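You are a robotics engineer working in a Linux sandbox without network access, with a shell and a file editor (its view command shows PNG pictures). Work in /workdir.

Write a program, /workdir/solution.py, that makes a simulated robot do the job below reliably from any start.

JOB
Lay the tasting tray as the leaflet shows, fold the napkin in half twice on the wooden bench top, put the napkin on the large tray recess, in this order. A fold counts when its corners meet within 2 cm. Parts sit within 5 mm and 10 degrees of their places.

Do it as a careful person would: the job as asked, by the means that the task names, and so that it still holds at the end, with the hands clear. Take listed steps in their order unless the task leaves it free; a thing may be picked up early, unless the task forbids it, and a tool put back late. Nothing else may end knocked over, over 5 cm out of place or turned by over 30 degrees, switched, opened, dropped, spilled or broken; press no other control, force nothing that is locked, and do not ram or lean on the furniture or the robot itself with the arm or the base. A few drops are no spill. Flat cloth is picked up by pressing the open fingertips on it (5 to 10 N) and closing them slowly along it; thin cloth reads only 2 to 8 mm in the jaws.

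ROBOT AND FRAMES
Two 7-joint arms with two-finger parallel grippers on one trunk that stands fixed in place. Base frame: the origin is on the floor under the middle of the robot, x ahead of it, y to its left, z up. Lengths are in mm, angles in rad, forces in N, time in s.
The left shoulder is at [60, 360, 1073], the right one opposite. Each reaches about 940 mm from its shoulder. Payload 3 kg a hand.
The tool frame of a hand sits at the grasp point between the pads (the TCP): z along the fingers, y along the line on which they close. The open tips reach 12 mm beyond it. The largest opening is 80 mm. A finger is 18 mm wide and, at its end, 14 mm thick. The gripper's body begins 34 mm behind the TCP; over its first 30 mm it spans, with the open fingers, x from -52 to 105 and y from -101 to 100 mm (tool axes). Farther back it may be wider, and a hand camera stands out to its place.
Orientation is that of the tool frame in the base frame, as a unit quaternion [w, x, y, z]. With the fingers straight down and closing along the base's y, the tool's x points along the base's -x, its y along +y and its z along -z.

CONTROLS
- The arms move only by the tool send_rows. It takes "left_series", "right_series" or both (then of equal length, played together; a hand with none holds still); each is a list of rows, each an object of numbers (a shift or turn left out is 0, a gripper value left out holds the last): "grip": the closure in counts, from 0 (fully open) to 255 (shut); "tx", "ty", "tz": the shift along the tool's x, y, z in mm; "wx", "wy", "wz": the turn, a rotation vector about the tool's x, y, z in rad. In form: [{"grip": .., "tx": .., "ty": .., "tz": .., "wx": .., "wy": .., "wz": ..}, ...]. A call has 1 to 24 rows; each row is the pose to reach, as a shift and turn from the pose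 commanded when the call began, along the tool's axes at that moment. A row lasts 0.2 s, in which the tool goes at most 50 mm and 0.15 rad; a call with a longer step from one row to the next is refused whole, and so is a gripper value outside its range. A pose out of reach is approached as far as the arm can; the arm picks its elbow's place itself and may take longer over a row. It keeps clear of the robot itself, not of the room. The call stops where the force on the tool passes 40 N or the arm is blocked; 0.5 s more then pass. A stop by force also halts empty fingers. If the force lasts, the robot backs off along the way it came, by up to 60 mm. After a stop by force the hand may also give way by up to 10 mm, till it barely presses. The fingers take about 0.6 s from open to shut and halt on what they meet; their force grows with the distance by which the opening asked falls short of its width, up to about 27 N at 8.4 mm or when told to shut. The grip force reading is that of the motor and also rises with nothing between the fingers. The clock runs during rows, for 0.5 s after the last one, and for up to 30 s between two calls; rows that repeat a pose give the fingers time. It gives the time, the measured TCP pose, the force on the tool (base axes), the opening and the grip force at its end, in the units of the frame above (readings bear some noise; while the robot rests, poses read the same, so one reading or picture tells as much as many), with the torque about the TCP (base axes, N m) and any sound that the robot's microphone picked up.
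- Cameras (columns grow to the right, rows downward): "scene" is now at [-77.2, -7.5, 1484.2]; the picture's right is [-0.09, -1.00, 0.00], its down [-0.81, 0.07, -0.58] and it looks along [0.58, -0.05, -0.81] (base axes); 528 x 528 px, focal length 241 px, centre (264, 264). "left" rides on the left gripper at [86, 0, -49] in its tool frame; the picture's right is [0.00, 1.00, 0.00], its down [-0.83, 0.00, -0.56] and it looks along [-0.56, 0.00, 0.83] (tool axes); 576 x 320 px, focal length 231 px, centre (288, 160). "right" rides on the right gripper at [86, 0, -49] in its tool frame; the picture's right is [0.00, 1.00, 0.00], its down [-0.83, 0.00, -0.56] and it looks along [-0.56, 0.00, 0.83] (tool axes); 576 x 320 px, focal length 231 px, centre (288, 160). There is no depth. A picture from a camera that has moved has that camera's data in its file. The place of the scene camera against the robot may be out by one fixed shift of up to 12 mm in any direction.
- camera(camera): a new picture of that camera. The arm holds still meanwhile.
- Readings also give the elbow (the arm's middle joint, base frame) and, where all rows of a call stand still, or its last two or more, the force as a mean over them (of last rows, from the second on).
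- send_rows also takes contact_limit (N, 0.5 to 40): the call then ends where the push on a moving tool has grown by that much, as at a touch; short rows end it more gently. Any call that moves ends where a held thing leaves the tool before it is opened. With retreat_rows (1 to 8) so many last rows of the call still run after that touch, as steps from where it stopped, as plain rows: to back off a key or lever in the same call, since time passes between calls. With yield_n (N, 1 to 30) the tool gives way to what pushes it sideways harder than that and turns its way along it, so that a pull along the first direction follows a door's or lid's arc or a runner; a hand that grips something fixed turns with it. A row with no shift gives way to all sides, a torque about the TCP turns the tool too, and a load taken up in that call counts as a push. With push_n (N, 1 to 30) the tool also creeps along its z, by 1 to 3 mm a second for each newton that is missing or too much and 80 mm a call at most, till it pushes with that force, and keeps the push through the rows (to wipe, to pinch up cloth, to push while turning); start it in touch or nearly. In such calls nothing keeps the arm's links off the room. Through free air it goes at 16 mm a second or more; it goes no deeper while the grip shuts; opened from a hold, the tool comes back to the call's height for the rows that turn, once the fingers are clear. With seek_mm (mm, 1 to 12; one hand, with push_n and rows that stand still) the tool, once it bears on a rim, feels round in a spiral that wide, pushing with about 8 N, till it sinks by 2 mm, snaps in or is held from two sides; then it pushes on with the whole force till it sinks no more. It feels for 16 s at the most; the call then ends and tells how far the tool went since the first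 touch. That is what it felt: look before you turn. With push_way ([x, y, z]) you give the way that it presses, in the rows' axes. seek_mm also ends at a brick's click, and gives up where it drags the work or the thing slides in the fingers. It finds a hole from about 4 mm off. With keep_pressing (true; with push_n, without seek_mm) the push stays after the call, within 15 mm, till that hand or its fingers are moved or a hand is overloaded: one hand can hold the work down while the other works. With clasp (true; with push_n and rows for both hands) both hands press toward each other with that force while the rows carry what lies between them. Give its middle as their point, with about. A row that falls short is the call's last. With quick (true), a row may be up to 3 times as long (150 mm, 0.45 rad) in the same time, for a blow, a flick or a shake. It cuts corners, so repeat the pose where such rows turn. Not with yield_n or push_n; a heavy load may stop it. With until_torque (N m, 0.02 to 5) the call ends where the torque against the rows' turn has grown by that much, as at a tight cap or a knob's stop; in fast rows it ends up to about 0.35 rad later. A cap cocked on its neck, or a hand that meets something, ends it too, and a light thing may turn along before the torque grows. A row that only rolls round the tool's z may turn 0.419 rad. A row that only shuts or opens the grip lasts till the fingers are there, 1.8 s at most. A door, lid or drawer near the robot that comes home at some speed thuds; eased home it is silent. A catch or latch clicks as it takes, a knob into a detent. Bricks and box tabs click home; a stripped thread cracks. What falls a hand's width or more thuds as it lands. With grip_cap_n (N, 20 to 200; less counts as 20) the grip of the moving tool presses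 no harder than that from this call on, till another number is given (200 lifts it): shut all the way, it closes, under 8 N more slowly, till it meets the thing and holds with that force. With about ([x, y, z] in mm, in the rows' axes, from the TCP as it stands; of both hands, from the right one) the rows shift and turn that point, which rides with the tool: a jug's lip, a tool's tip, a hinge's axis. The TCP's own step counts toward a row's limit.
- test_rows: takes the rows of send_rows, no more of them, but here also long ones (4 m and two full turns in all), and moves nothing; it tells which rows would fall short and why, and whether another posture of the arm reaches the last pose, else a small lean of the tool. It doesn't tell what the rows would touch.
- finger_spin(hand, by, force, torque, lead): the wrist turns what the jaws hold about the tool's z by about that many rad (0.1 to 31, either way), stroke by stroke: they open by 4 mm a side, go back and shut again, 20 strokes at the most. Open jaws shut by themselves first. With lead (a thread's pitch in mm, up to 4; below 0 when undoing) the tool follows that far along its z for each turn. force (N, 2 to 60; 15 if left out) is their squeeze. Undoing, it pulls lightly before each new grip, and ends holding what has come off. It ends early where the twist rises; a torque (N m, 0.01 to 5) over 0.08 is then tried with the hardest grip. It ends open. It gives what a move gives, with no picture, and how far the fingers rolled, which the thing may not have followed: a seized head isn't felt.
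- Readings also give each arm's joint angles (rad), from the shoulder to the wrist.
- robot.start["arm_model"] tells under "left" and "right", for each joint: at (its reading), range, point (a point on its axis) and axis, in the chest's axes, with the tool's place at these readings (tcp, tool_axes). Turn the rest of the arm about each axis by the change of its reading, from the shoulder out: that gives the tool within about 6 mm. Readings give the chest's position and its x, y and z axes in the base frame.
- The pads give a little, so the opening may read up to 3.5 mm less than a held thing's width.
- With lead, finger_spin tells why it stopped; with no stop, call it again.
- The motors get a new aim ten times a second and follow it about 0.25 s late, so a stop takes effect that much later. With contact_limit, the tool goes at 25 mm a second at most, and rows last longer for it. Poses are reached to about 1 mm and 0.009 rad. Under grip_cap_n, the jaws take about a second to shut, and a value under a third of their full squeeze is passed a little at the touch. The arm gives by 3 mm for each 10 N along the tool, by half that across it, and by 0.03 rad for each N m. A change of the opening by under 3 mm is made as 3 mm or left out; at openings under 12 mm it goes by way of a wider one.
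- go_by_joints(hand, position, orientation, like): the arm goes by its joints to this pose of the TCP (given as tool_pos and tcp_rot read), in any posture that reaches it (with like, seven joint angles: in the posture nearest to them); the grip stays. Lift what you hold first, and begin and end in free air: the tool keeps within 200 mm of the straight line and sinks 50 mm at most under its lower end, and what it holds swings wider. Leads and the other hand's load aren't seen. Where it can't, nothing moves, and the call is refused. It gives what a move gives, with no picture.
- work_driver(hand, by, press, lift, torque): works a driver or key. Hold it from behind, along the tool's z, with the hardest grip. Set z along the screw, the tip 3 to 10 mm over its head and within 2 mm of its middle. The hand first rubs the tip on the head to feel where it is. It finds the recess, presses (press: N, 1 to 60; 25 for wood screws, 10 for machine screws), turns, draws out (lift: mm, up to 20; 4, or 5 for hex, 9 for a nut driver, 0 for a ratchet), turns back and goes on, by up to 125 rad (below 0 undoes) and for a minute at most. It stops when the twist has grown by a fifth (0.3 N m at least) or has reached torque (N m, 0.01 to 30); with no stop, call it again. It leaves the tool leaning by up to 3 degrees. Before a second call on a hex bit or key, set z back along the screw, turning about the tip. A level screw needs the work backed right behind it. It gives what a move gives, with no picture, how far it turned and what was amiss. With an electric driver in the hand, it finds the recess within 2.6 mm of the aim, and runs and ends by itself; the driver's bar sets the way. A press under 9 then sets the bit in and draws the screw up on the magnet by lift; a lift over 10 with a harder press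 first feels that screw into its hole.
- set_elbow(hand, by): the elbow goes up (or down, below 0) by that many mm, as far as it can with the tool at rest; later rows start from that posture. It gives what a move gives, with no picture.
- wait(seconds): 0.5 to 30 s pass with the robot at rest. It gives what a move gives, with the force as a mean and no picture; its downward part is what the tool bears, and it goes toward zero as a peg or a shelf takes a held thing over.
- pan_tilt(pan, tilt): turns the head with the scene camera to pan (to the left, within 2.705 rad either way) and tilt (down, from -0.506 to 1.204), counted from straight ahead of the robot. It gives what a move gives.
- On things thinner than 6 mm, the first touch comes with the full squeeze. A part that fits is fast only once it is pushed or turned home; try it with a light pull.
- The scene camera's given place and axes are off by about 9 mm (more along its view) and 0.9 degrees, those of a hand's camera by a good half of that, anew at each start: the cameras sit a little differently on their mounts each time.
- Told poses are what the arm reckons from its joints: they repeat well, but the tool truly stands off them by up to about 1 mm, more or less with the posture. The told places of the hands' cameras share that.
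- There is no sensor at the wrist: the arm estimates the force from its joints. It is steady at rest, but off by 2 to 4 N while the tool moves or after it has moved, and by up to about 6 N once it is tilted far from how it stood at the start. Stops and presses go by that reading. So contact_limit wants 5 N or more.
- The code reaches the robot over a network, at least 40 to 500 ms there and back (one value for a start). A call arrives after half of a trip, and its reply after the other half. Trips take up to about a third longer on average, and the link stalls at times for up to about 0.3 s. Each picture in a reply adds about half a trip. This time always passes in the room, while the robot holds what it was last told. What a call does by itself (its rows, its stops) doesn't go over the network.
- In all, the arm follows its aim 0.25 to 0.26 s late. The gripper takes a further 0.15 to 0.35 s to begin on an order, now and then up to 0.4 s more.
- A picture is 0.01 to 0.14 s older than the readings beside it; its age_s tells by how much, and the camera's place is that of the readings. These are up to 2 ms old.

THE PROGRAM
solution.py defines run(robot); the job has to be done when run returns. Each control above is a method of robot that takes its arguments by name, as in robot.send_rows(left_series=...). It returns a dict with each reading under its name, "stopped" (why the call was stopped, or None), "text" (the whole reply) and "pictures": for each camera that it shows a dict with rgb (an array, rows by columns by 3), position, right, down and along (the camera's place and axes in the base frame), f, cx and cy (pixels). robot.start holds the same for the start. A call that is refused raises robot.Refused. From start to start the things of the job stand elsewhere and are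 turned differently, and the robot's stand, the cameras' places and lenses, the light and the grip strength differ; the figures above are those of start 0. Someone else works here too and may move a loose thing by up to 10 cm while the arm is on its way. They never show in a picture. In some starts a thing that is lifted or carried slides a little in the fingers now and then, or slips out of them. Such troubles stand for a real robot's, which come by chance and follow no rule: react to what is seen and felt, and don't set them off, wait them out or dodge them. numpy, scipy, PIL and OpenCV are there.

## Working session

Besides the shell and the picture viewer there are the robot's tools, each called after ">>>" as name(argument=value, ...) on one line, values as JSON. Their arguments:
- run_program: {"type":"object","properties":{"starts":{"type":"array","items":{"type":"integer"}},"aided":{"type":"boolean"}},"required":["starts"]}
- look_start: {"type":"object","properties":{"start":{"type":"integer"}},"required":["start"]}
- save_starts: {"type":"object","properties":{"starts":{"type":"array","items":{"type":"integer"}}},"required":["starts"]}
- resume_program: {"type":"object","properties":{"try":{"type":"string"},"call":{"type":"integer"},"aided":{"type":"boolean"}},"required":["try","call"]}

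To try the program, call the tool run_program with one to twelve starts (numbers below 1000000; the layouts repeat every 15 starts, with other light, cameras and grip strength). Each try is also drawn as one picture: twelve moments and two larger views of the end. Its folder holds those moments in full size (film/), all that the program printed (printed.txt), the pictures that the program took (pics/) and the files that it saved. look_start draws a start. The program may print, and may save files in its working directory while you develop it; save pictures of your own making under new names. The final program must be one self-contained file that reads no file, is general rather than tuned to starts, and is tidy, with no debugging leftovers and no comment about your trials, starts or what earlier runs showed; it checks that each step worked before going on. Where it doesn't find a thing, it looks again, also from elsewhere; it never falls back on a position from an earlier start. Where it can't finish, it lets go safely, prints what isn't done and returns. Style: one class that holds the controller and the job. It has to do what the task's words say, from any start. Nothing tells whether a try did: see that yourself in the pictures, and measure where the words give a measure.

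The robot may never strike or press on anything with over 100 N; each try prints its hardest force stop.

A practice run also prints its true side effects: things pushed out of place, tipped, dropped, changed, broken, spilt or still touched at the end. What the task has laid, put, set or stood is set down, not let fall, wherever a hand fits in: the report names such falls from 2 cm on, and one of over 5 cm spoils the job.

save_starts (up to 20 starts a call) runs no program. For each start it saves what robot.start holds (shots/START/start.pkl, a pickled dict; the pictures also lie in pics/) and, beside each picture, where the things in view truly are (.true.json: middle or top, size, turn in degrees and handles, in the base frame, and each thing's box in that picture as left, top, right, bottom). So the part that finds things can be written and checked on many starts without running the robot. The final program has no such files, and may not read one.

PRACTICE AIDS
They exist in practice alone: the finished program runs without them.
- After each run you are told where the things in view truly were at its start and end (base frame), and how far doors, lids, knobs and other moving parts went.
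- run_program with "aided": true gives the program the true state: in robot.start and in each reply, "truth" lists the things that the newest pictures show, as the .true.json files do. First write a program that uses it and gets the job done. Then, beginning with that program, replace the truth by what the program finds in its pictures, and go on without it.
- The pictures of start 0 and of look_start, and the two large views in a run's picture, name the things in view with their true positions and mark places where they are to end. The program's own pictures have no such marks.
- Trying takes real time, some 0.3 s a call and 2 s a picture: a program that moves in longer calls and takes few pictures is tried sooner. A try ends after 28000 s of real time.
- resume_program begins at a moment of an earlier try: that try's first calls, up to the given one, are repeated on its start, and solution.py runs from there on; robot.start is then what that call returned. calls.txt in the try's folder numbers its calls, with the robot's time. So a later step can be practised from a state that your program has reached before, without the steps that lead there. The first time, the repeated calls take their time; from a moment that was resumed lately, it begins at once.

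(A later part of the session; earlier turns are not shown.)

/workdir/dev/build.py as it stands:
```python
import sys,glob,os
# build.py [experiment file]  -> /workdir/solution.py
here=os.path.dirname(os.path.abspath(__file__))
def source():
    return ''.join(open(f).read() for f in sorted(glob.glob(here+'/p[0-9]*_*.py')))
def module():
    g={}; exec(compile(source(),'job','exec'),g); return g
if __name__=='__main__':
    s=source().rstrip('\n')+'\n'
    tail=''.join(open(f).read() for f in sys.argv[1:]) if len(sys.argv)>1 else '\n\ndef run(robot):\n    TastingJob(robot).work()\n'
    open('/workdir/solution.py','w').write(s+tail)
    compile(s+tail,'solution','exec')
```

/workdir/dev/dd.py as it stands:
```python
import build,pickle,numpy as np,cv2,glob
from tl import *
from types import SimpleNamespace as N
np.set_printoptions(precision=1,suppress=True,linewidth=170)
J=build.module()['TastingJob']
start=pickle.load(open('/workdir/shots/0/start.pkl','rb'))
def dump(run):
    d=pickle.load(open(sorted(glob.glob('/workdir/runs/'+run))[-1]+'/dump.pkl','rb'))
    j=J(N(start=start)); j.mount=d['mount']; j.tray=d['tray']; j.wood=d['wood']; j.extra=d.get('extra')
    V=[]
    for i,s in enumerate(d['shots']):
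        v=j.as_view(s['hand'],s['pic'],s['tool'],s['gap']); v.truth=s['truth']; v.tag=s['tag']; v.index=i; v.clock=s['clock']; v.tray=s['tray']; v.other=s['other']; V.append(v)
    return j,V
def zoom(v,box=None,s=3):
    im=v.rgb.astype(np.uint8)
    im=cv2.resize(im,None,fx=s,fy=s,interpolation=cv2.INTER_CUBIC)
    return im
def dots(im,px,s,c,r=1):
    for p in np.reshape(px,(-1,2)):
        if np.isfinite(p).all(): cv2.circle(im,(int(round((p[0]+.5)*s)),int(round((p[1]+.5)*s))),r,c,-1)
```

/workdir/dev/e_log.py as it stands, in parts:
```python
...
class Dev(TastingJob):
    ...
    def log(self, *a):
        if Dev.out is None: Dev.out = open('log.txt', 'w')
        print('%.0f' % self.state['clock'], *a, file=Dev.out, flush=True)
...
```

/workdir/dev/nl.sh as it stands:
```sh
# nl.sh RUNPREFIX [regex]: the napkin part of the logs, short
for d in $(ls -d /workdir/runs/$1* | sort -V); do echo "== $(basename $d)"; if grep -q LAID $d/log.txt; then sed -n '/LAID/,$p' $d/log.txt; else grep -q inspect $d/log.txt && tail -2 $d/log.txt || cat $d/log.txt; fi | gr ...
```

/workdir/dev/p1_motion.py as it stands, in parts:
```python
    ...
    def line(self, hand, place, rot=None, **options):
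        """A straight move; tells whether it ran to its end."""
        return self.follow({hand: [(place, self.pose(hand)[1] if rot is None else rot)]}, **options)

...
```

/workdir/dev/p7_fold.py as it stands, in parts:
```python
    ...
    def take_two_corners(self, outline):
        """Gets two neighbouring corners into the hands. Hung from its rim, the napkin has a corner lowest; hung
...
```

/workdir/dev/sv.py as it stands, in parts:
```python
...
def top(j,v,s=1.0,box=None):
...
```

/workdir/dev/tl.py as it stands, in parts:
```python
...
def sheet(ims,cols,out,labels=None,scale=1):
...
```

```bash
cd /workdir/dev; bash nl.sh 039 "NOTE|MARK|Trouble|Error|SHORT|STOP" 150; cat sv.py pv.py rv.py
```

```text
== 039_start0
402 MARK trailing [[20,137],[32,-156]] TT 53,139,99 53,-138,111 30,-157,1 25,140,15
420 MARK laid [[107,145],[107,-145]] span 254 95,133,18 129,-165,2 48,-177,1 10,121,14
476 SHORT {'right': (([658.1,114.5,839.1]),([666.1,119.1,802.1]),([0.8, 1. ,-0.2, 1.1, 0.2, 1.1, 0.5]))}
476 NOTE a hand was stopped on its way to the napkin
478 SHORT {'right': (([657.8,114.2,843.9]),([658.2,114.2,889. ]),([0.8, 1. ,-0.2, 1.1, 0.2, 1.1, 0.5]))}
479 SHORT {'right': (([657.9,114.3,844. ]),([657.8,114.2,872.5]),([0.8, 1. ,-0.2, 1.1, 0.2, 1.1, 0.5]))}
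610 NOTE a hand was stopped on its way to the napkin
777 MARK trailing [[11,100],[100,-87]] TF 12,111,1 60,153,102 66,-144,81 112,-149,1
777 NOTE the napkin does not lie flat on the bench
945 MARK trailing [[36,147],[13,-153]] TT 54,-144,86 12,-156,3 71,132,1 60,138,104
962 MARK laid [[111,149],[111,-149]] span 263 117,-148,11 26,-181,9 61,118,1 109,138,2
1040 NOTE the pinch at a corner caught nothing
1198 MARK trailing [[61,39],[34,-132]] FF 41,131,42 88,149,19 19,-112,1 26,-112,76
1198 NOTE the napkin does not lie flat on the bench
<run_path>.TastingJob.Trouble: the napkin could not be folded
== 039_start1
274 MARK trailing [[89,169],[-65,196]] TF 51,-127,81 14,-118,4 88,172,8 56,126,83
287 MARK trailing [[90,183],[-88,179]] TF 22,-127,58 69,-119,4 85,186,10 26,125,59
287 NOTE the napkin does not lie flat on the bench
487 MARK trailing [[69,17],[64,-16]] FF 186,-50,6 16,-155,47 189,60,6 17,175,55
487 NOTE the napkin does not lie flat on the bench
679 MARK trailing [[13,131],[51,-165]] TT 53,137,102 50,-146,105 49,-168,7 16,132,1
701 MARK laid [[120,143],[120,-143]] span 250 110,136,16 147,-161,2 62,-189,6 5,113,1
776 NOTE the pinch at a corner caught nothing
934 NOTE a hand was stopped on its way to the napkin
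1119 MARK trailing [[24,158],[44,-106]] TT 50,-134,117 47,-123,7 25,157,12 57,132,104
1139 MARK laid [[119,141],[119,-141]] span 246 99,-120,8 60,-153,9 19,145,8 112,133,21
1191 MARK trailing [[12,170],[-27,-127]] TT -24,-131,9 58,-140,94 58,147,108 14,174,4
1199 MARK trailing [[55,177],[9,-118]] TT 9,-122,10 58,-140,94 59,146,108 56,180,3
1216 MARK laid [[55,177],[9,-118]] span 279 20,-137,1 9,-116,1 39,168,21 36,171,2
<run_path>.TastingJob.Trouble: the napkin could not be folded
== 039_start4
338 MARK trailing [[3,171],[16,-138]] TT 50,-142,96 16,-139,1 2,171,1 56,136,104
358 MARK laid [[91,145],[91,-145]] span 254 74,-136,12 1,-129,1 -7,162,1 89,142,4
409 MARK trailing [[25,110],[-19,-118]] FT -17,-119,1 59,-139,104 50,148,102 83,96,4
417 MARK trailing [[54,116],[3,-113]] FT 5,-113,1 59,-139,105 50,147,103 111,100,4
417 NOTE the napkin does not lie flat on the bench
591 MARK trailing [[30,158],[21,-140]] TT 56,131,105 28,160,4 20,-143,1 83,-106,115
611 MARK laid [[105,139],[105,-139]] span 243 97,128,18 12,140,4 34,-167,1 133,-132,45
662 MARK trailing [[14,157],[34,-147]] TT 11,155,10 49,137,100 50,-146,87 33,-146,13
677 MARK laid [[14,157],[34,-147]] span 261 10,156,5 9,155,5 31,-145,3 40,-156,5
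688 MARK folded 304 True 316x158 fill 0.92 [2 14]
710 MARK strip [550.1 156.3] 1.4 len 279 278,75,5 277,76,6 -29,75,0 -24,59,-26
738 MARK far 278 gap 2.4 277,75,5 277,76,6 247,74,91 213,35,81
749 MARK f2 done 278,76,3 278,79,4 299,76,6 225,54,5
755 MARK folded 152 True 159x159 fill 0.91 [3 21 21 57 58 77]
778 MARK square [-99. 274.] -3 161x160 [3 20 20 59 59 78] tray [800. -234.2 3.2]
824 MARK square [-5. -4.] 5 169x162 [6 21 25 64 69 89] tray [799.9 -234.7 3.1]
824 MARK folded 152 True 169x162 fill 0.87 [6 21 25 64 69 89]
838 MARK square [-0. -0.] 0 168x162 [6 21 25 64 69 89] tray [800.1 -234.5 3.1]
838 MARK folded 152 True 168x162 fill 0.88 [6 21 25 64 69 89]
847 MARK final [-4. -4. 4.] [6 21 25 64 69 89]
== 039_start5
291 MARK trailing [[-11,147],[28,-155]] TT 61,-146,108 27,-157,1 -12,148,6 56,137,98
295 SHORT {'left': (([953.7,155.9,852.8]),([925. ,176. ,825.7]),([0.2, 1.5, 0.1, 0.5,-0.2, 0.3,-1.1])),'right': (([811.8,-55.8,850.3]),([778.3,-33.5,8
295 NOTE a hand that held the napkin was stopped
420 NOTE a hand was stopped on its way to the napkin
474 NOTE the pinch at the napkin's rim caught nothing
506 NOTE the pinch at the napkin's rim caught nothing
659 MARK trailing [[121,125],[62,-6]] FF 131,52,1 58,130,75 60,9,1 62,-150,103
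659 NOTE the napkin does not lie flat on the bench
<run_path>.TastingJob.Trouble: the napkin could not be folded
== 039_start7
420 MARK trailing [[18,153],[24,-149]] TT 24,-149,1 56,-145,92 52,150,104 18,153,1
437 MARK laid [[99,154],[99,-154]] span 272 36,-167,1 106,-153,7 87,143,20 3,135,1
522 MARK trailing [[6,133],[65,-162]] TT 53,-152,93 88,-140,1 4,138,12 56,133,101
544 MARK laid [[120,142],[120,-142]] span 248 116,-161,13 108,-148,1 -6,112,11 117,129,2
568 STOP row 9 (right hand): the held thing left the tool; the comma z [(752.5,[0.6,-1.6,0.0]),(754.6,[1.2,0.2,1.8])]
632 MARK trailing [[79,11],[81,-157]] FF 36,-126,78 24,-143,30 10,142,90 200,39,1
632 NOTE the napkin does not lie flat on the bench
797 MARK trailing [[68,14],[78,-10]] FF 62,118,38 116,63,1 21,-160,70 139,69,7
797 NOTE the napkin does not lie flat on the bench
963 MARK trailing [[-6,136],[39,-147]] TT -7,135,1 57,144,104 57,-144,112 30,-148,4
981 MARK laid [[114,155],[114,-155]] span 273 -15,117,1 107,145,11 100,-129,12 47,-167,13
1025 MARK trailing [[16,161],[9,-129]] TT 53,151,90 16,168,6 14,-133,1 59,-137,97
1042 MARK laid [[91,155],[91,-155]] span 273 81,150,9 3,156,7 15,-134,0 90,-142,7
1085 MARK trailing [[42,149],[53,-149]] TT 34,155,1 50,138,100 47,-143,90 48,-149,5
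1098 MARK laid [[42,149],[53,-149]] span 253 29,150,1 35,154,6 46,-138,6 57,-163,1
1108 MARK folded 304 False 322x134 fill 0.91 [9 27]
1202 NOTE a hand was stopped on its way to the napkin
1331 NOTE a hand was stopped on its way to the napkin
<run_path>.TastingJob.Trouble: the napkin could not be folded
== 039_start8
486 MARK trailing [[101,154],[-65,249]] TF 55,-97,110 47,110,74 70,80,9 25,-45,1
497 MARK trailing [[135,165],[93,-79]] TF 24,-96,87 15,110,52 103,84,2 67,-44,1
517 MARK laid [[120,120],[120,-120]] span 203 134,-107,6 102,100,3 92,73,2 67,-54,1
519 NOTE the napkin's corner is not where it was laid
680 NOTE a hand was stopped on its way to the napkin
854 NOTE a hand was stopped on its way to the napkin
1017 STOP row 6 (left hand): the held thing left the tool; the comman z [(758.8,[-0.1,-1.5,2.4])]
1032 NOTE a hand was stopped on its way to the napkin
1215 MARK trailing [[26,53],[77,-53]] TF 77,-138,124 56,144,98 25,51,2 166,-114,1
1215 NOTE the napkin does not lie flat on the bench
<run_path>.TastingJob.Trouble: the napkin could not be folded
== 039_start11
315 MARK trailing [[24,143],[57,-166]] TT 51,142,100 39,-134,92 56,-169,1 25,141,1
339 MARK laid [[120,145],[120,-145]] span 254 105,135,15 129,-164,9 66,-178,6 14,115,1
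388 MARK trailing [[-2,132],[25,-175]] TT -3,135,6 26,-175,9 52,-148,96 60,138,103
403 MARK laid [[-2,132],[25,-175]] span 265 -8,133,4 27,-180,4 25,-176,4 -10,119,1
413 MARK folded 304 True 318x152 fill 0.95 [4 14]
434 MARK strip [551.2 198.6] 1.5 len 276 278,67,4 -17,68,-32 -28,73,-14 265,73,1
436 NOTE the left hand was stopped on its way to the bench's edge
447 MARK folded 304 True 305x151 fill 0.93 [14 22]
464 MARK strip [551.2 198.4] 0.0 len 268 271,68,4 -11,66,-38 -31,73,-22 258,73,1
482 MARK strip [551.3 195.5] 0.6 len 271 272,68,4 -12,67,-36 -28,75,-19 260,73,1
484 NOTE the left hand was stopped on its way to the bench's edge
494 MARK folded 304 True 300x153 fill 0.92 [14 25]
512 MARK strip [551.2 197.7] 0.0 len 268 270,66,4 -12,64,-39 -29,74,-25 257,71,1
529 MARK strip [551.3 196.1] 0.0 len 269 272,68,4 -10,65,-37 -29,75,-21 258,73,1
531 NOTE the left hand was stopped on its way to the bench's edge
541 MARK folded 304 True 298x154 fill 0.92 [15 27]
558 MARK strip [551.3 196.7] -0.1 len 268 270,67,4 -11,65,-39 -28,76,-26 258,72,1
576 MARK strip [551.3 195.2] -0.0 len 270 272,68,4 -10,65,-37 -28,76,-21 258,73,1
578 NOTE the left hand was stopped on its way to the bench's edge
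<run_path>.TastingJob.Trouble: the napkin could not be folded
== 039_start12
286 MARK trailing [[25,167],[25,-141]] TT 51,152,101 47,-140,81 24,-143,1 28,167,3
303 MARK laid [[100,156],[100,-156]] span 276 89,156,16 86,-138,10 15,-139,1 16,161,3
348 MARK trailing [[1,144],[18,-167]] TT 1,147,6 20,-163,13 52,-147,102 59,141,106
361 MARK laid [[1,144],[18,-167]] span 268 -12,141,1 23,-173,8 15,-169,8 -20,132,5
369 MARK folded 304 True 319x157 fill 0.95 [9 13]
389 MARK strip [550.4 170.3] 1.0 len 278 284,65,2 -24,68,-15 -24,76,-6 277,74,6
410 MARK far 278 gap 2.5 284,64,2 215,45,83 249,79,83 278,73,6
417 MARK f2 done 284,63,1 223,35,14 294,78,1 279,78,1
422 MARK folded 152 True 163x161 fill 0.89 [15 16 18 68 72 84]
442 MARK square [-112. 273.] -2 165x165 [15 16 19 70 74 87] tray [814. -220.8 3.3]
481 MARK square [-4. 2.] 3 168x165 [14 17 23 69 77 92] tray [814.5 -221.3 3.1]
481 MARK folded 152 True 168x165 fill 0.91 [14 17 23 69 77 92]
493 MARK square [0. 1.] -0 168x165 [14 17 23 68 77 91] tray [814.4 -221.7 3.2]
493 MARK folded 152 True 168x165 fill 0.91 [14 17 23 68 77 91]
501 MARK final [-4. -5. 6.] [14 17 23 68 77 91]
import sys,glob
from dd import *
# sv.py RUNPREFIX cols scale tag... : top views (ortho) with true corners, of the pictures whose tag holds one of the words
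def top(j,v,s=1.0,box=None):
    x0,x1,y0,y1=box or (530,950,j.tray[1]+170,j.tray[1]+650)
    xs=x1-(np.arange(int((x1-x0)*s))+.5)/s; ys=y1-(np.arange(int((y1-y0)*s))+.5)/s
    X=np.stack(np.broadcast_arrays(xs[:,None],ys[None,:],j.bench+2),-1)
    im=j.sample(v.rgb,j.project(v,X)); im=np.clip(im*(200/np.percentile(v.rgb[...,0],85)),0,255).astype(np.uint8)
    P=lambda p:(int((y1-p[1])*s),int((x1-p[0])*s))
    for t in v.truth:
        if t['name']=='napkin':
            for k,c in enumerate(t['own_corners']):
                col=(255,0,0) if c[2]<760 else (255,255,0)
                cv2.circle(im,P(c),3,col,1); cv2.putText(im,'%d'%k,P(np.array(c)+[3,-3,0]),0,0.45,col)
    return im
if __name__=='__main__':
    ims=[];lab=[]
    for d in sorted(glob.glob('/workdir/runs/'+sys.argv[1]+'*'),key=lambda s:int(s.split('start')[-1].split('_')[0])):
        name=d.split('/')[-1]; j,V=dump(name)
        for v in V:
            if any(k in v.tag or k==str(v.index) for k in sys.argv[4:]):
                ims.append(top(j,v,float(sys.argv[3]))); lab.append('%s %d t%.0f %s %s'%(name[9:],v.index,v.clock,v.hand[0],v.tag[:18]))
    sheet(ims,int(sys.argv[2]),'/tmp/a.png',lab,1); print(len(ims))
import sys
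from dd import *
# pv.py cols scale RUN:time:hand ... : the picture nearest to a time (hand l, r, or s for the scene crop)
import hs
ims=[];lab=[];C={}; s=float(sys.argv[2])
for a in sys.argv[3:]:
    run,t,h=a.split(':'); run=run if 'start' in run else run.replace('_','_start')
    if run not in C: C[run]=dump(run)
    j,V=C[run]
    if h=='s':
        e=min(j.extra,key=lambda e:abs(e[1]-float(t))); ims.append(hs.crop(e[2],e[3],int(320*s))); lab.append(a); continue
    v=min((v for v in V if v.hand[0]==h),key=lambda v:abs(v.clock-float(t)))
    im=np.clip(zoom(v,s=s)*(200/np.percentile(v.rgb[...,0],85)),0,255).astype(np.uint8)
    for tt in v.truth:
        if tt['name']=='napkin':
            for k,p in enumerate(j.project(v,np.array(tt['own_corners'],float))):
                q=tuple(int(x) for x in np.clip((p+.5)*s,-999,9999)); cv2.circle(im,q,3,(255,0,0),1); cv2.putText(im,str(k),(q[0]+3,q[1]-3),0,0.5,(255,255,0))
    ims.append(im); lab.append('%s t%.0f %s'%(run[4:],v.clock,v.tag[:14]))
sheet(ims,int(sys.argv[1]),'/tmp/a.png',lab,1)
import sys
from dd import *
# rv.py RUN cols scale idx...: raw pictures with true corners
j,V=dump(sys.argv[1]); s=float(sys.argv[3]); ims=[];lab=[]
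if len(sys.argv)==4:
    print([(v.index,int(v.clock),v.hand[0],v.tag.split('/')[0][:8]) for v in V if 'napkin' in v.tag or 'corner' in v.tag or 'pinch' in v.tag or 'lowest' in v.tag or 'fold' in v.tag]); sys.exit()
for i in sys.argv[4:]:
    v=V[int(i)]; im=np.clip(zoom(v,s=s)*(200/np.percentile(v.rgb[...,0],85)),0,255).astype(np.uint8)
    for t in v.truth:
        if t['name']=='napkin':
            for k,p in enumerate(j.project(v,np.array(t['own_corners'],float))):
                q=tuple(int(x) for x in np.clip((p+.5)*s,-999,9999)); cv2.circle(im,q,3,(255,0,0),1); cv2.putText(im,str(k),(q[0]+3,q[1]-3),0,0.5,(255,255,0))
    ims.append(im); lab.append('%d t%.0f %s'%(v.index,v.clock,v.tag[:20]))
sheet(ims,int(sys.argv[2]),'/tmp/a.png',lab,1)
```

```bash
cd /workdir/dev; sed -n '/LAID/,$p' ../runs/039_start0/log.txt | sed 's/, /,/g; s/  */ /g; s/\[ /[/g; s/array//g' | cut -c1-130 | head -75
```

```text
260 LAID
270 lane [702.4 255.5] [549.9 148. ] -0.0
270 STEP take_two_corners
283 touch [(np.float64(0.9),3.3)]
288 pinch l y-183 p-35 gap 2.4 c3@69;
298 hung ('l',2.4,'c3@82')
309 hangs [-78. -23. -321.] [[-3.0,3.0,-4.0],[81.0,88.0,50.0]]
318 caught 1.7 y55 c1@22
332 stretch 276 -> 355 of 366 [0.1 0.6]
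333 hung ('l',2.4,'c3@80') ('r',1.7,'c1@20')
361 corner [643. 168.] -3 open 83 blunt 3 True True c0@1
370 touch [(np.float64(1.7),2.3)]
375 pinch l y-3 p0 gap 2.0 c0@18;
381 elbow r [1. 0.8 -0.5] [0.9 0.8 -0.5]
389 stretch 222 -> 254 of 304 [1.6 1.4]
390 elbow r [1. 0.9 -0.5] [1. 0.9 -0.5]
393 hung ('l',2.0,'c0@17') ('r',1.7,'c1@21')
395 elbow r [1.1 0.8 -0.5] [0.9 0.8 -0.2]
402 corner [797. 356.] -70 open 106 blunt 3 True True c3@6
402 corner [639. 109.] 12 open 91 blunt 1 True True c2@2
402 MARK trailing [[20,137],[32,-156]] TT 53,139,99 53,-138,111 30,-157,1 25,140,15
414 touch [(np.float64(1.5),1.6),(np.float64(1.4),0.8)]
420 MARK laid [[107,145],[107,-145]] span 254 95,133,18 129,-165,2 48,-177,1 10,121,14
423 corner [772. 345.] -61 open 109 blunt 1 True True c3@8
426 corner [639. 84.] 21 open 82 blunt 2 True True c2@1
438 touch [(np.float64(4.1),0.4),(np.float64(6.0),0.0)]
452 pinch l y-61 p-0 gap 2.0 c3@29 c0@67; r y21 p0 gap 29.9 c2@63;
455 corner [637. 100.] 20 open 81 blunt 2 True True c2@1
463 touch [(np.float64(6.2),-0.4)]
470 pinch r y19 p0 gap 29.9 c2@65;
473 corner [640. 116.] 7 open 81 blunt 2 True True c2@5
476 SHORT {'right': (([658.1,114.5,839.1]),([666.1,119.1,802.1]),([0.8, 1. ,-0.2, 1.1, 0.2, 1.1, 0.5]))}
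476 NOTE a hand was stopped on its way to the napkin
478 SHORT {'right': (([657.8,114.2,843.9]),([658.2,114.2,889. ]),([0.8, 1. ,-0.2, 1.1, 0.2, 1.1, 0.5]))}
479 SHORT {'right': (([657.9,114.3,844. ]),([657.8,114.2,872.5]),([0.8, 1. ,-0.2, 1.1, 0.2, 1.1, 0.5]))}
508 STEP take_two_corners
515 elbow l [1. 0.8 -0.7] [0.9 0.8 -0.6]
517 elbow l [0.8 0.9 -0.5] [0.8 0.8 -0.4]
521 touch [(np.float64(8.9),2.7)]
525 pinch l y110 p-0 gap 3.1 c0@19 c1@60;
526 elbow l [0.8 0.9 -0.4] [0.7 0.9 -0.4]
529 elbow l [0.8 0.9 -0.5] [0.7 0.8 -0.4]
537 hung ('l',2.4,'c0@19')
547 hangs [4. 13. -242.] [[1.0,-0.0,-6.0],[19.0,-78.0,44.0]]
552 hung ('l',2.4,'c0@18')
560 hangs [3. 16. -236.] [[4.0,-3.0,-12.0],[22.0,-81.0,38.0]]
568 caught 1.7 y70 c1@28
581 stretch 183 -> 239 of 273 [0.3 -0.7]
582 hung ('l',2.4,'c0@20 c2@69') ('r',1.7,'c1@22')
608 corner [807. 116.] 21 open 134 blunt 1 True False c3@89
610 NOTE a hand was stopped on its way to the napkin
639 STEP take_two_corners
649 touch [(np.float64(9.3),2.6)]
656 pinch l y95 p0 gap 3.1 c0@19 c3@38;
666 hung ('l',3.1,'c0@29')
677 hangs [18. 54. -307.] [[-14.0,41.0,21.0],[-15.0,-139.0,67.0]]
680 hung ('l',3.1,'c0@29')
688 hangs [22. 71. -307.] [[-18.0,24.0,20.0],[-18.0,-156.0,66.0]]
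697 caught 2.0 y55 c2@16
711 stretch 265 -> 322 of 354 [-1. -2.2]
712 hung ('l',3.1,'c0@29') ('r',2.0,'c2@16')
738 corner [697. 172.] -9 open 78 blunt 6 True True c1@5
746 touch [(np.float64(1.7),1.8)]
750 pinch l y-9 p1 gap 2.0 c1@9 c3@36;
755 elbow r [1. 0.9 -0.5] [0.9 0.9 -0.5]
764 stretch 223 -> 294 of 304 [0.2 -1. ]
765 elbow r [1. 0.9 -0.4] [1. 0.9 -0.4]
768 hung ('l',2.0,'c1@10') ('r',2.0,'c2@18')
774 elbow r [0.8 1. -0.4] [0.7 1. -0.3]
777 corner [769. 331.] -69 open 105 blunt 1 True True c0@12
777 corner [734. 127.] 78 open 43 blunt 0 True False c3@63
777 MARK trailing [[11,100],[100,-87]] TF 12,111,1 60,153,102 66,-144,81 112,-149,1
777 NOTE the napkin does not lie flat on the bench
808 STEP take_two_corners
820 touch [(np.float64(2.8),2.3)]
```

```bash
cd /workdir/dev; ls ../runs/039_start0 ../runs/039_start0/film | head -40; head -5 ../runs/039_start0/calls.txt | cut -c1-200; cat dd.py hs.py
```

```text
../runs/039_start0:
calls.txt
dump.pkl
film
film.png
log.txt
pics
printed.txt
solution.py

../runs/039_start0/film:
00_0s.png
01_56s.png
02_111s.png
03_200s.png
04_298s.png
05_448s.png
06_583s.png
07_680s.png
08_810s.png
09_937s.png
10_1094s.png
11_1223s.png
1 2.4 s go_by_joints
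2 5.2 s go_by_joints
3 5.3 s camera
4 7.5 s send_rows
5 7.7 s camera
import build,pickle,numpy as np,cv2,glob
from tl import *
from types import SimpleNamespace as N
np.set_printoptions(precision=1,suppress=True,linewidth=170)
J=build.module()['TastingJob']
start=pickle.load(open('/workdir/shots/0/start.pkl','rb'))
def dump(run):
    d=pickle.load(open(sorted(glob.glob('/workdir/runs/'+run))[-1]+'/dump.pkl','rb'))
    j=J(N(start=start)); j.mount=d['mount']; j.tray=d['tray']; j.wood=d['wood']; j.extra=d.get('extra')
    V=[]
    for i,s in enumerate(d['shots']):
        v=j.as_view(s['hand'],s['pic'],s['tool'],s['gap']); v.truth=s['truth']; v.tag=s['tag']; v.index=i; v.clock=s['clock']; v.tray=s['tray']; v.other=s['other']; V.append(v)
    return j,V
def zoom(v,box=None,s=3):
    im=v.rgb.astype(np.uint8)
    im=cv2.resize(im,None,fx=s,fy=s,interpolation=cv2.INTER_CUBIC)
    return im
def dots(im,px,s,c,r=1):
    for p in np.reshape(px,(-1,2)):
        if np.isfinite(p).all(): cv2.circle(im,(int(round((p[0]+.5)*s)),int(round((p[1]+.5)*s))),r,c,-1)
import sys,glob,pickle
from dd import *
# hs.py RUN cols size [i j ...]: crops of the scene pictures taken while the napkin hangs
def crop(pic,truth,size):
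    pos=np.array(pic['position']); A=np.array([pic[k] for k in('right','down','along')])
    pr=lambda p:(lambda l:np.array([pic['cx'],pic['cy']])+pic['f']*l[...,:2]/l[...,2:])((np.array(p,float)-pos)@A.T)
    t=[t for t in truth if t['name']=='napkin']
    if not t: return np.zeros((size,size,3),np.uint8)
    C=pr(t[0]['own_corners']); c=(C.max(0)+C.min(0))/2; h=70; s=size/(2*h)
    M=np.array([[s,0,size/2-s*c[0]],[0,s,size/2-s*c[1]]])
    im=cv2.warpAffine(np.asarray(pic['rgb'])[...,:3].astype(np.uint8),M,(size,size),flags=cv2.INTER_CUBIC)
    for k,p in enumerate(C): 
        q=tuple(int(v) for v in (p-c)*s+size/2); cv2.circle(im,q,2,(255,0,0),-1); cv2.putText(im,str(k),(q[0]+3,q[1]-3),0,0.45,(255,255,0))
    return im
if __name__=='__main__':
    ims=[];lab=[]
    for name in sys.argv[1].split(','):
        D=pickle.load(open('/workdir/runs/%s/dump.pkl'%name,'rb'))
        for i,(tag,clock,pic,truth) in enumerate(D['extra']):
            if len(sys.argv)<=4 or str(i) in sys.argv[4:]: ims.append(crop(pic,truth,int(sys.argv[3]))); lab.append('%s %d t%.0f'%(name[9:],i,clock))
    sheet(ims,int(sys.argv[2]),'/tmp/a.png',lab,1); print(len(ims))
```

```bash
cd /workdir/dev; python3 - <<'E'
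from dd import *
from sv import top
ims=[];lab=[]
for run,ts in (('039_start0',[(270,'l'),(402,'r'),(426,'r'),(473,'r')]),('039_start1',[(679,'r'),(707,'r'),(740,'r'),(790,'l')])):
    j,V=dump(run)
    for t,h in ts:
        v=min((v for v in V if v.hand[0]==h),key=lambda v:abs(v.clock-t))
        ims.append(top(j,v,0.62,(520,1000,j.tray[1]+50,j.tray[1]+760)));lab.append('%s t%.0f'%(run[4:],v.clock))
sheet(ims,4,'/tmp/a.png',lab,1)
E
```

```text
(no output)
```

View /tmp/a.png

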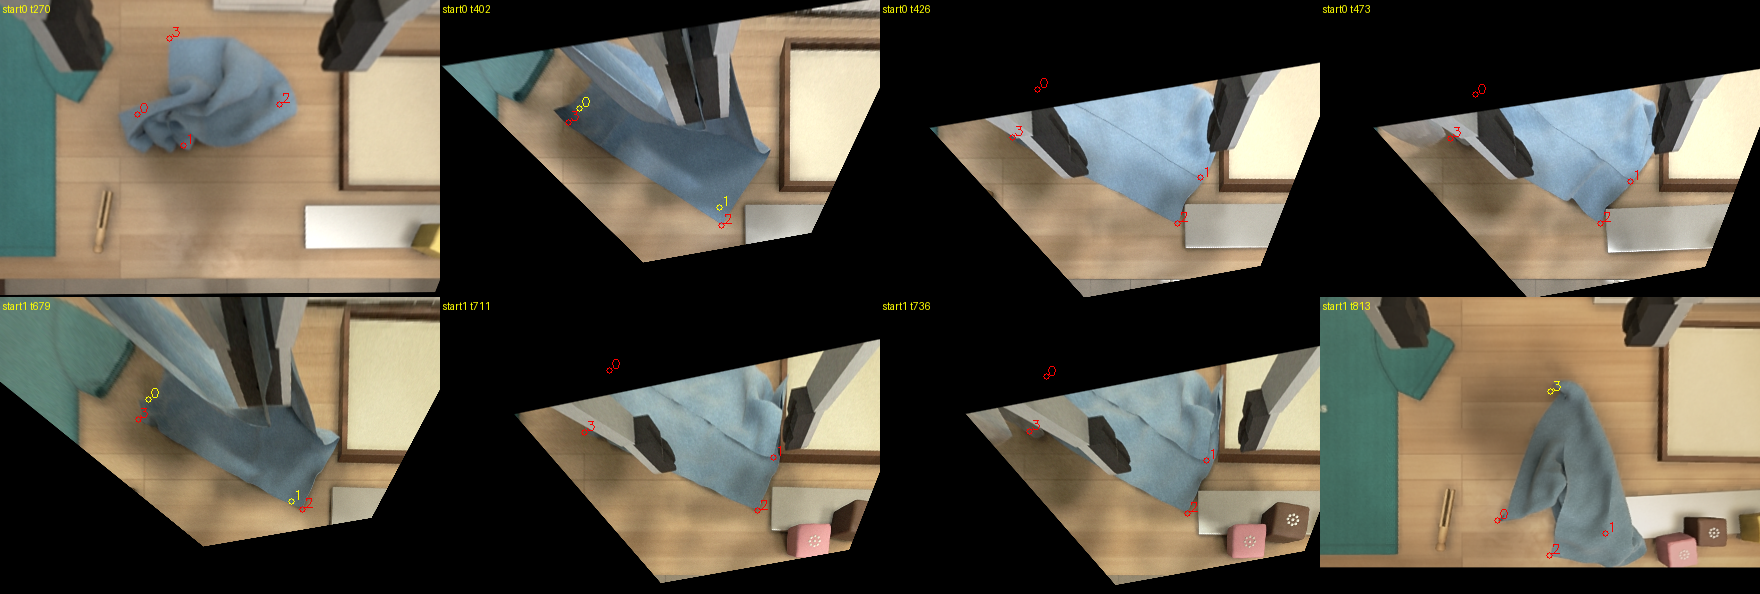

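```bash
cd /workdir/dev; cat > rs.py <<'E'
import sys,glob,re
# rs.py RUNPREFIX: one line for each attempt to take two corners
for d in sorted(glob.glob('/workdir/runs/'+sys.argv[1]+'*'),key=lambda s:int(s.split('start')[-1].split('_')[0])):
    print('==',d.split('/')[-1]); line=None
    for l in open(d+'/log.txt'):
        w=l.split()
        if 'STEP take_two' in l: line=[w[0]]; continue
        if line is None or len(w)<2: continue
        if w[1]=='pinch': line.append('P('+' '.join(x for x in w[5:] if x!='gap').rstrip(';')+')')
        elif w[1]=='hangs': line.append('H'+re.findall(r'-?\d+',l.split('hangs')[1])[2])
        elif w[1]=='caught': line.append('C('+' '.join(w[4:])+')')
        elif w[1]=='stretch': line.append('S'+w[4])
        elif w[1]=='corner' and len([x for x in line if x[0]=='K'])<1: line.append('K(%s %s %s)'%(re.search(r'open (\d+)',l).group(1),w[-2][0],w[-1]))
        elif 'trailing' in l: print(' '.join(line),l.split()[-5]); line=None
        elif 'NOTE' in l: print(' '.join(line),'!'+' '.join(w[2:7])); line=None
E
python3 rs.py 039
```

```text
== 039_start0
270 P(2.4 c3@69) H-321 C(c1@22) S355 K(83 T c0@1) P(2.0 c0@18) S254 TT
508 P(3.1 c0@19 c1@60) H-242 H-236 C(c1@28) S239 K(134 F c3@89) !a hand was stopped on
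639 P(3.1 c0@19 c3@38) H-307 H-307 C(c2@16) S322 K(78 T c1@5) P(2.0 c1@9 c3@36) S294 TF
808 P(3.1 c0@28 c2@50) H-302 H-296 C(c0@20 c3@53) S329 K(81 T c3@1) P(2.0 c3@10) S263 TT
1069 P(4.4 c1@64) H-262 H-244 C(c3@25 c2@42) S250 K(86 T c0@18) P(3.1 c0@18 c1@69) S278 FF
== 039_start1
127 P(2.2 c2@45) H-334 C(c0@25) S356 K(116 F c3@9) P(8.1 c3@16 c1@26) S231 TF
323 P(2.2 c2@66) H-283 H-277 C(c1@36) S285 K(91 F c3@41) P(3.0 c3@37 c2@56) S294 FF
524 P(5.9 c2@58) H-250 H-238 C(c1@30) S236 K(73 F c0@6) P(2.2 c0@18 c2@37) S250 TT
815 P(8.9 c1@30) H-283 H-268 C(c0@24 c3@54) S290 K(59 F c0@10) !a hand was stopped on
970 P(8.9 c2@46) H-291 H-290 C(c0@29) S319 K(89 T c3@2) P(2.2 c3@12 c1@22) S246 TT
== 039_start4
199 P(2.0 c2@68) H-356 C(c0@24) S384 K(95 T c3@1) P(2.0 c3@13 c1@47) S254 TT
452 P(7.3 c1@63) H-344 C(c3@28) S377 K(82 T c0@3) P(2.0 c0@16) S243 TT
== 039_start5
170 P(2.1 c2@46) H-357 C(c0@25) S369 K(88 T c3@3) P(2.0 c3@13 c2@58) S256 TT
323 P(6.2 c2@45) H-214 H-196 C(c3@21) S204 K(90 T c0@27) !a hand was stopped on
450 P(30.1 c1@75) !the pinch at the napkin's
484 P(30.4 c1@76) !the pinch at the napkin's
517 P(2.9 c1@40 c0@62) H-208 H-184 C(c3@6 c1@51) S202 K(74 F c2@5) P(7.6 c1@21 c2@27) S294 FF
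== 039_start7
288 P(6.8 c1@82) H-304 H-293 C(c1@15 c2@51) S324 K(90 T c2@2) P(2.0 c2@21) S272 TT
662 P(2.0 c3@30 c1@41) H-259 H-248 C(c2@22) S242 K(141 F c0@55) P(6.5 c0@41) S294 FF
836 P(2.3 c0@48) H-233 H-225 C(c2@23) S218 K(80 T c1@3) P(1.8 c1@10 c3@23) S273 TT
1108 P(2.2 c3@31 c2@43) H-295 H-289 C(c0@103) S286 K(79 T c1@2) !a hand was stopped on
1236 P(2.5 c1@43) H-217 H-208 C(c2@25 c3@66) S242 K(81 T c3@4) !a hand was stopped on
== 039_start8
345 P(2.5 c2@55) H-291 H-288 C(c0@22) S299 K(157 F c1@19) P(3.1 c1@26 c2@58) S203 TF
534 P(2.2 c2@40 c1@61) H-244 H-208 H-208 H-201 C(c1@60) S197 K(100 T c1@8) !a hand was stopped on
717 P(2.8 c1@70) H-316 H-305 H-313 C(c3@44) S318 K(98 T c0@3) !a hand was stopped on
886 P(9.8 c0@55) H-223 H-214 C(c1@26) S245 K(92 T c0@12) P(30.2 c0@47) !a hand was stopped on
1066 P(2.5 c3@51) H-218 H-205 C(c0@36) S242 K(82 T c1@3) P(2.2 c1@13 c3@62) S270 TF
== 039_start11
177 P(5.0 c3@29) H-375 C(c1@31) S406 K(85 T c0@2) P(2.2 c0@19 c2@68) S254 TT
== 039_start12
160 P(2.1 c3@66) H-323 C(c1@25) S356 K(85 T c0@0) P(2.1 c0@21) S276 TT
```

```bash
cd /workdir/dev; for s in 1 5 7 8; do echo == $s; grep -B2 "a hand was stopped on its way" ../runs/039_start$s/log.txt | grep -v "^--" | grep -v NOTE | cut -c1-150; done; python3 - <<'E'
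from dd import *
from sv import top
ims=[];lab=[]
for run in ('039_start0','039_start1','039_start5','039_start7','039_start8'):
    j,V=dump(run); last=-100
    for v in V:
        if 'see_corner/take_corners/take_two' in v.tag and v.clock>last+60:
            last=v.clock
            ims.append(top(j,v,0.72,(530,880,j.tray[1]+130,j.tray[1]+540)));lab.append('%s t%.0f'%(run[9:],v.clock))
sheet(ims,6,'/tmp/a.png',lab,1); print(len(ims))
E
```

```text
== 1
929 corner [721. 104.] 31 open 59 blunt 0 False False c0@10
932 corner [711.  98.] 13 open 68 blunt 4 True True c0@3
== 5
397 hung ('l', 2.2, 'c2@72') ('r', 2.5, 'c3@22')
419 corner [661. 120.] 9 open 90 blunt 1 True True c0@27
== 7
1176 hung ('l', 2.2, 'c3@37 c2@54') ('r', 2.3, 'c0@97')
1201 corner [729. 119.] 10 open 79 blunt 4 True True c1@2
1307 hung ('l', 2.5, 'c0@107') ('r', 1.8, 'c2@25')
1329 corner [727. 222.] -27 open 81 blunt 4 True True c3@4
== 8
654 hung ('l', 2.2, 'c3@62') ('r', 2.2, 'c2@52')
677 corner [748. 159.] -35 open 100 blunt 1 True True c1@8
825 hung ('l', 2.8, 'c1@88') ('r', 1.7, 'c3@43')
851 corner [660.  44.] 21 open 98 blunt 1 True True c0@3
1025 pinch l y-1 p0 gap 30.2 c0@47;
1029 corner [775. 158.] -1 open 158 blunt inf True False c0@32
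23
```

View /tmp/a.png

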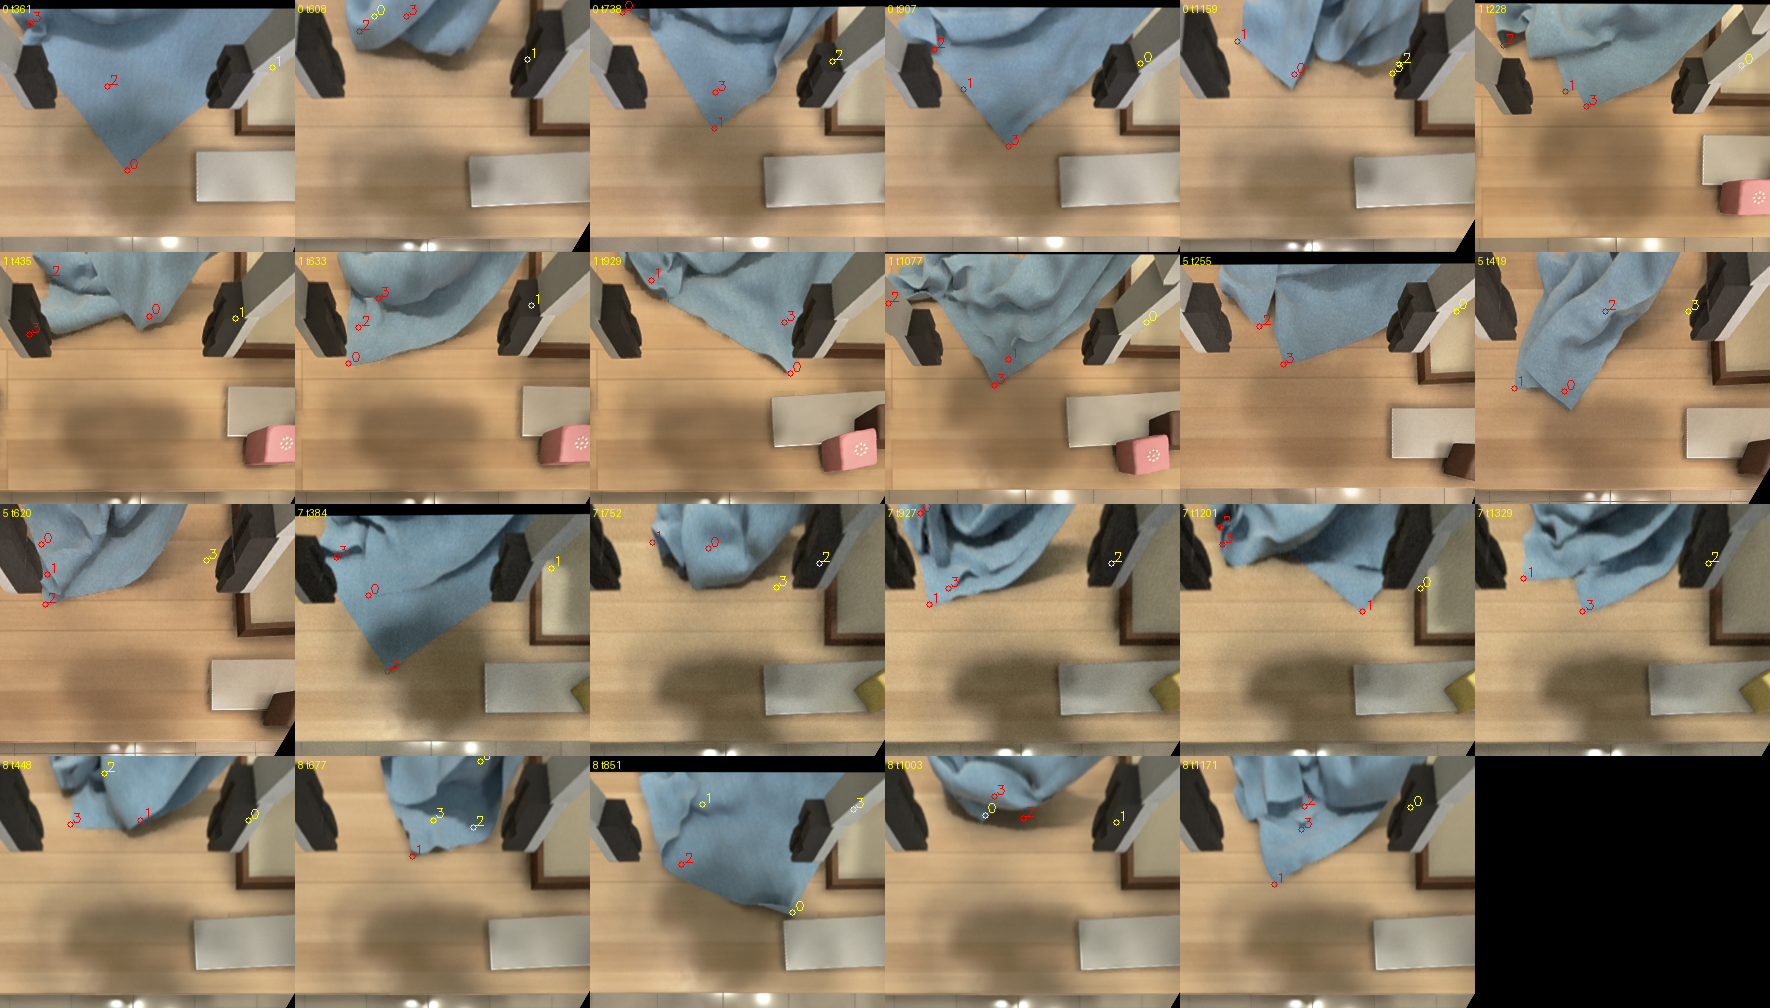

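```bash
cd /workdir/dev
python3 pv.py 3 1.05 039_4:710:l 039_4:738:l 039_4:755:l 039_12:389:l 039_12:410:l 039_12:442:l
```

```text
(no output)
```

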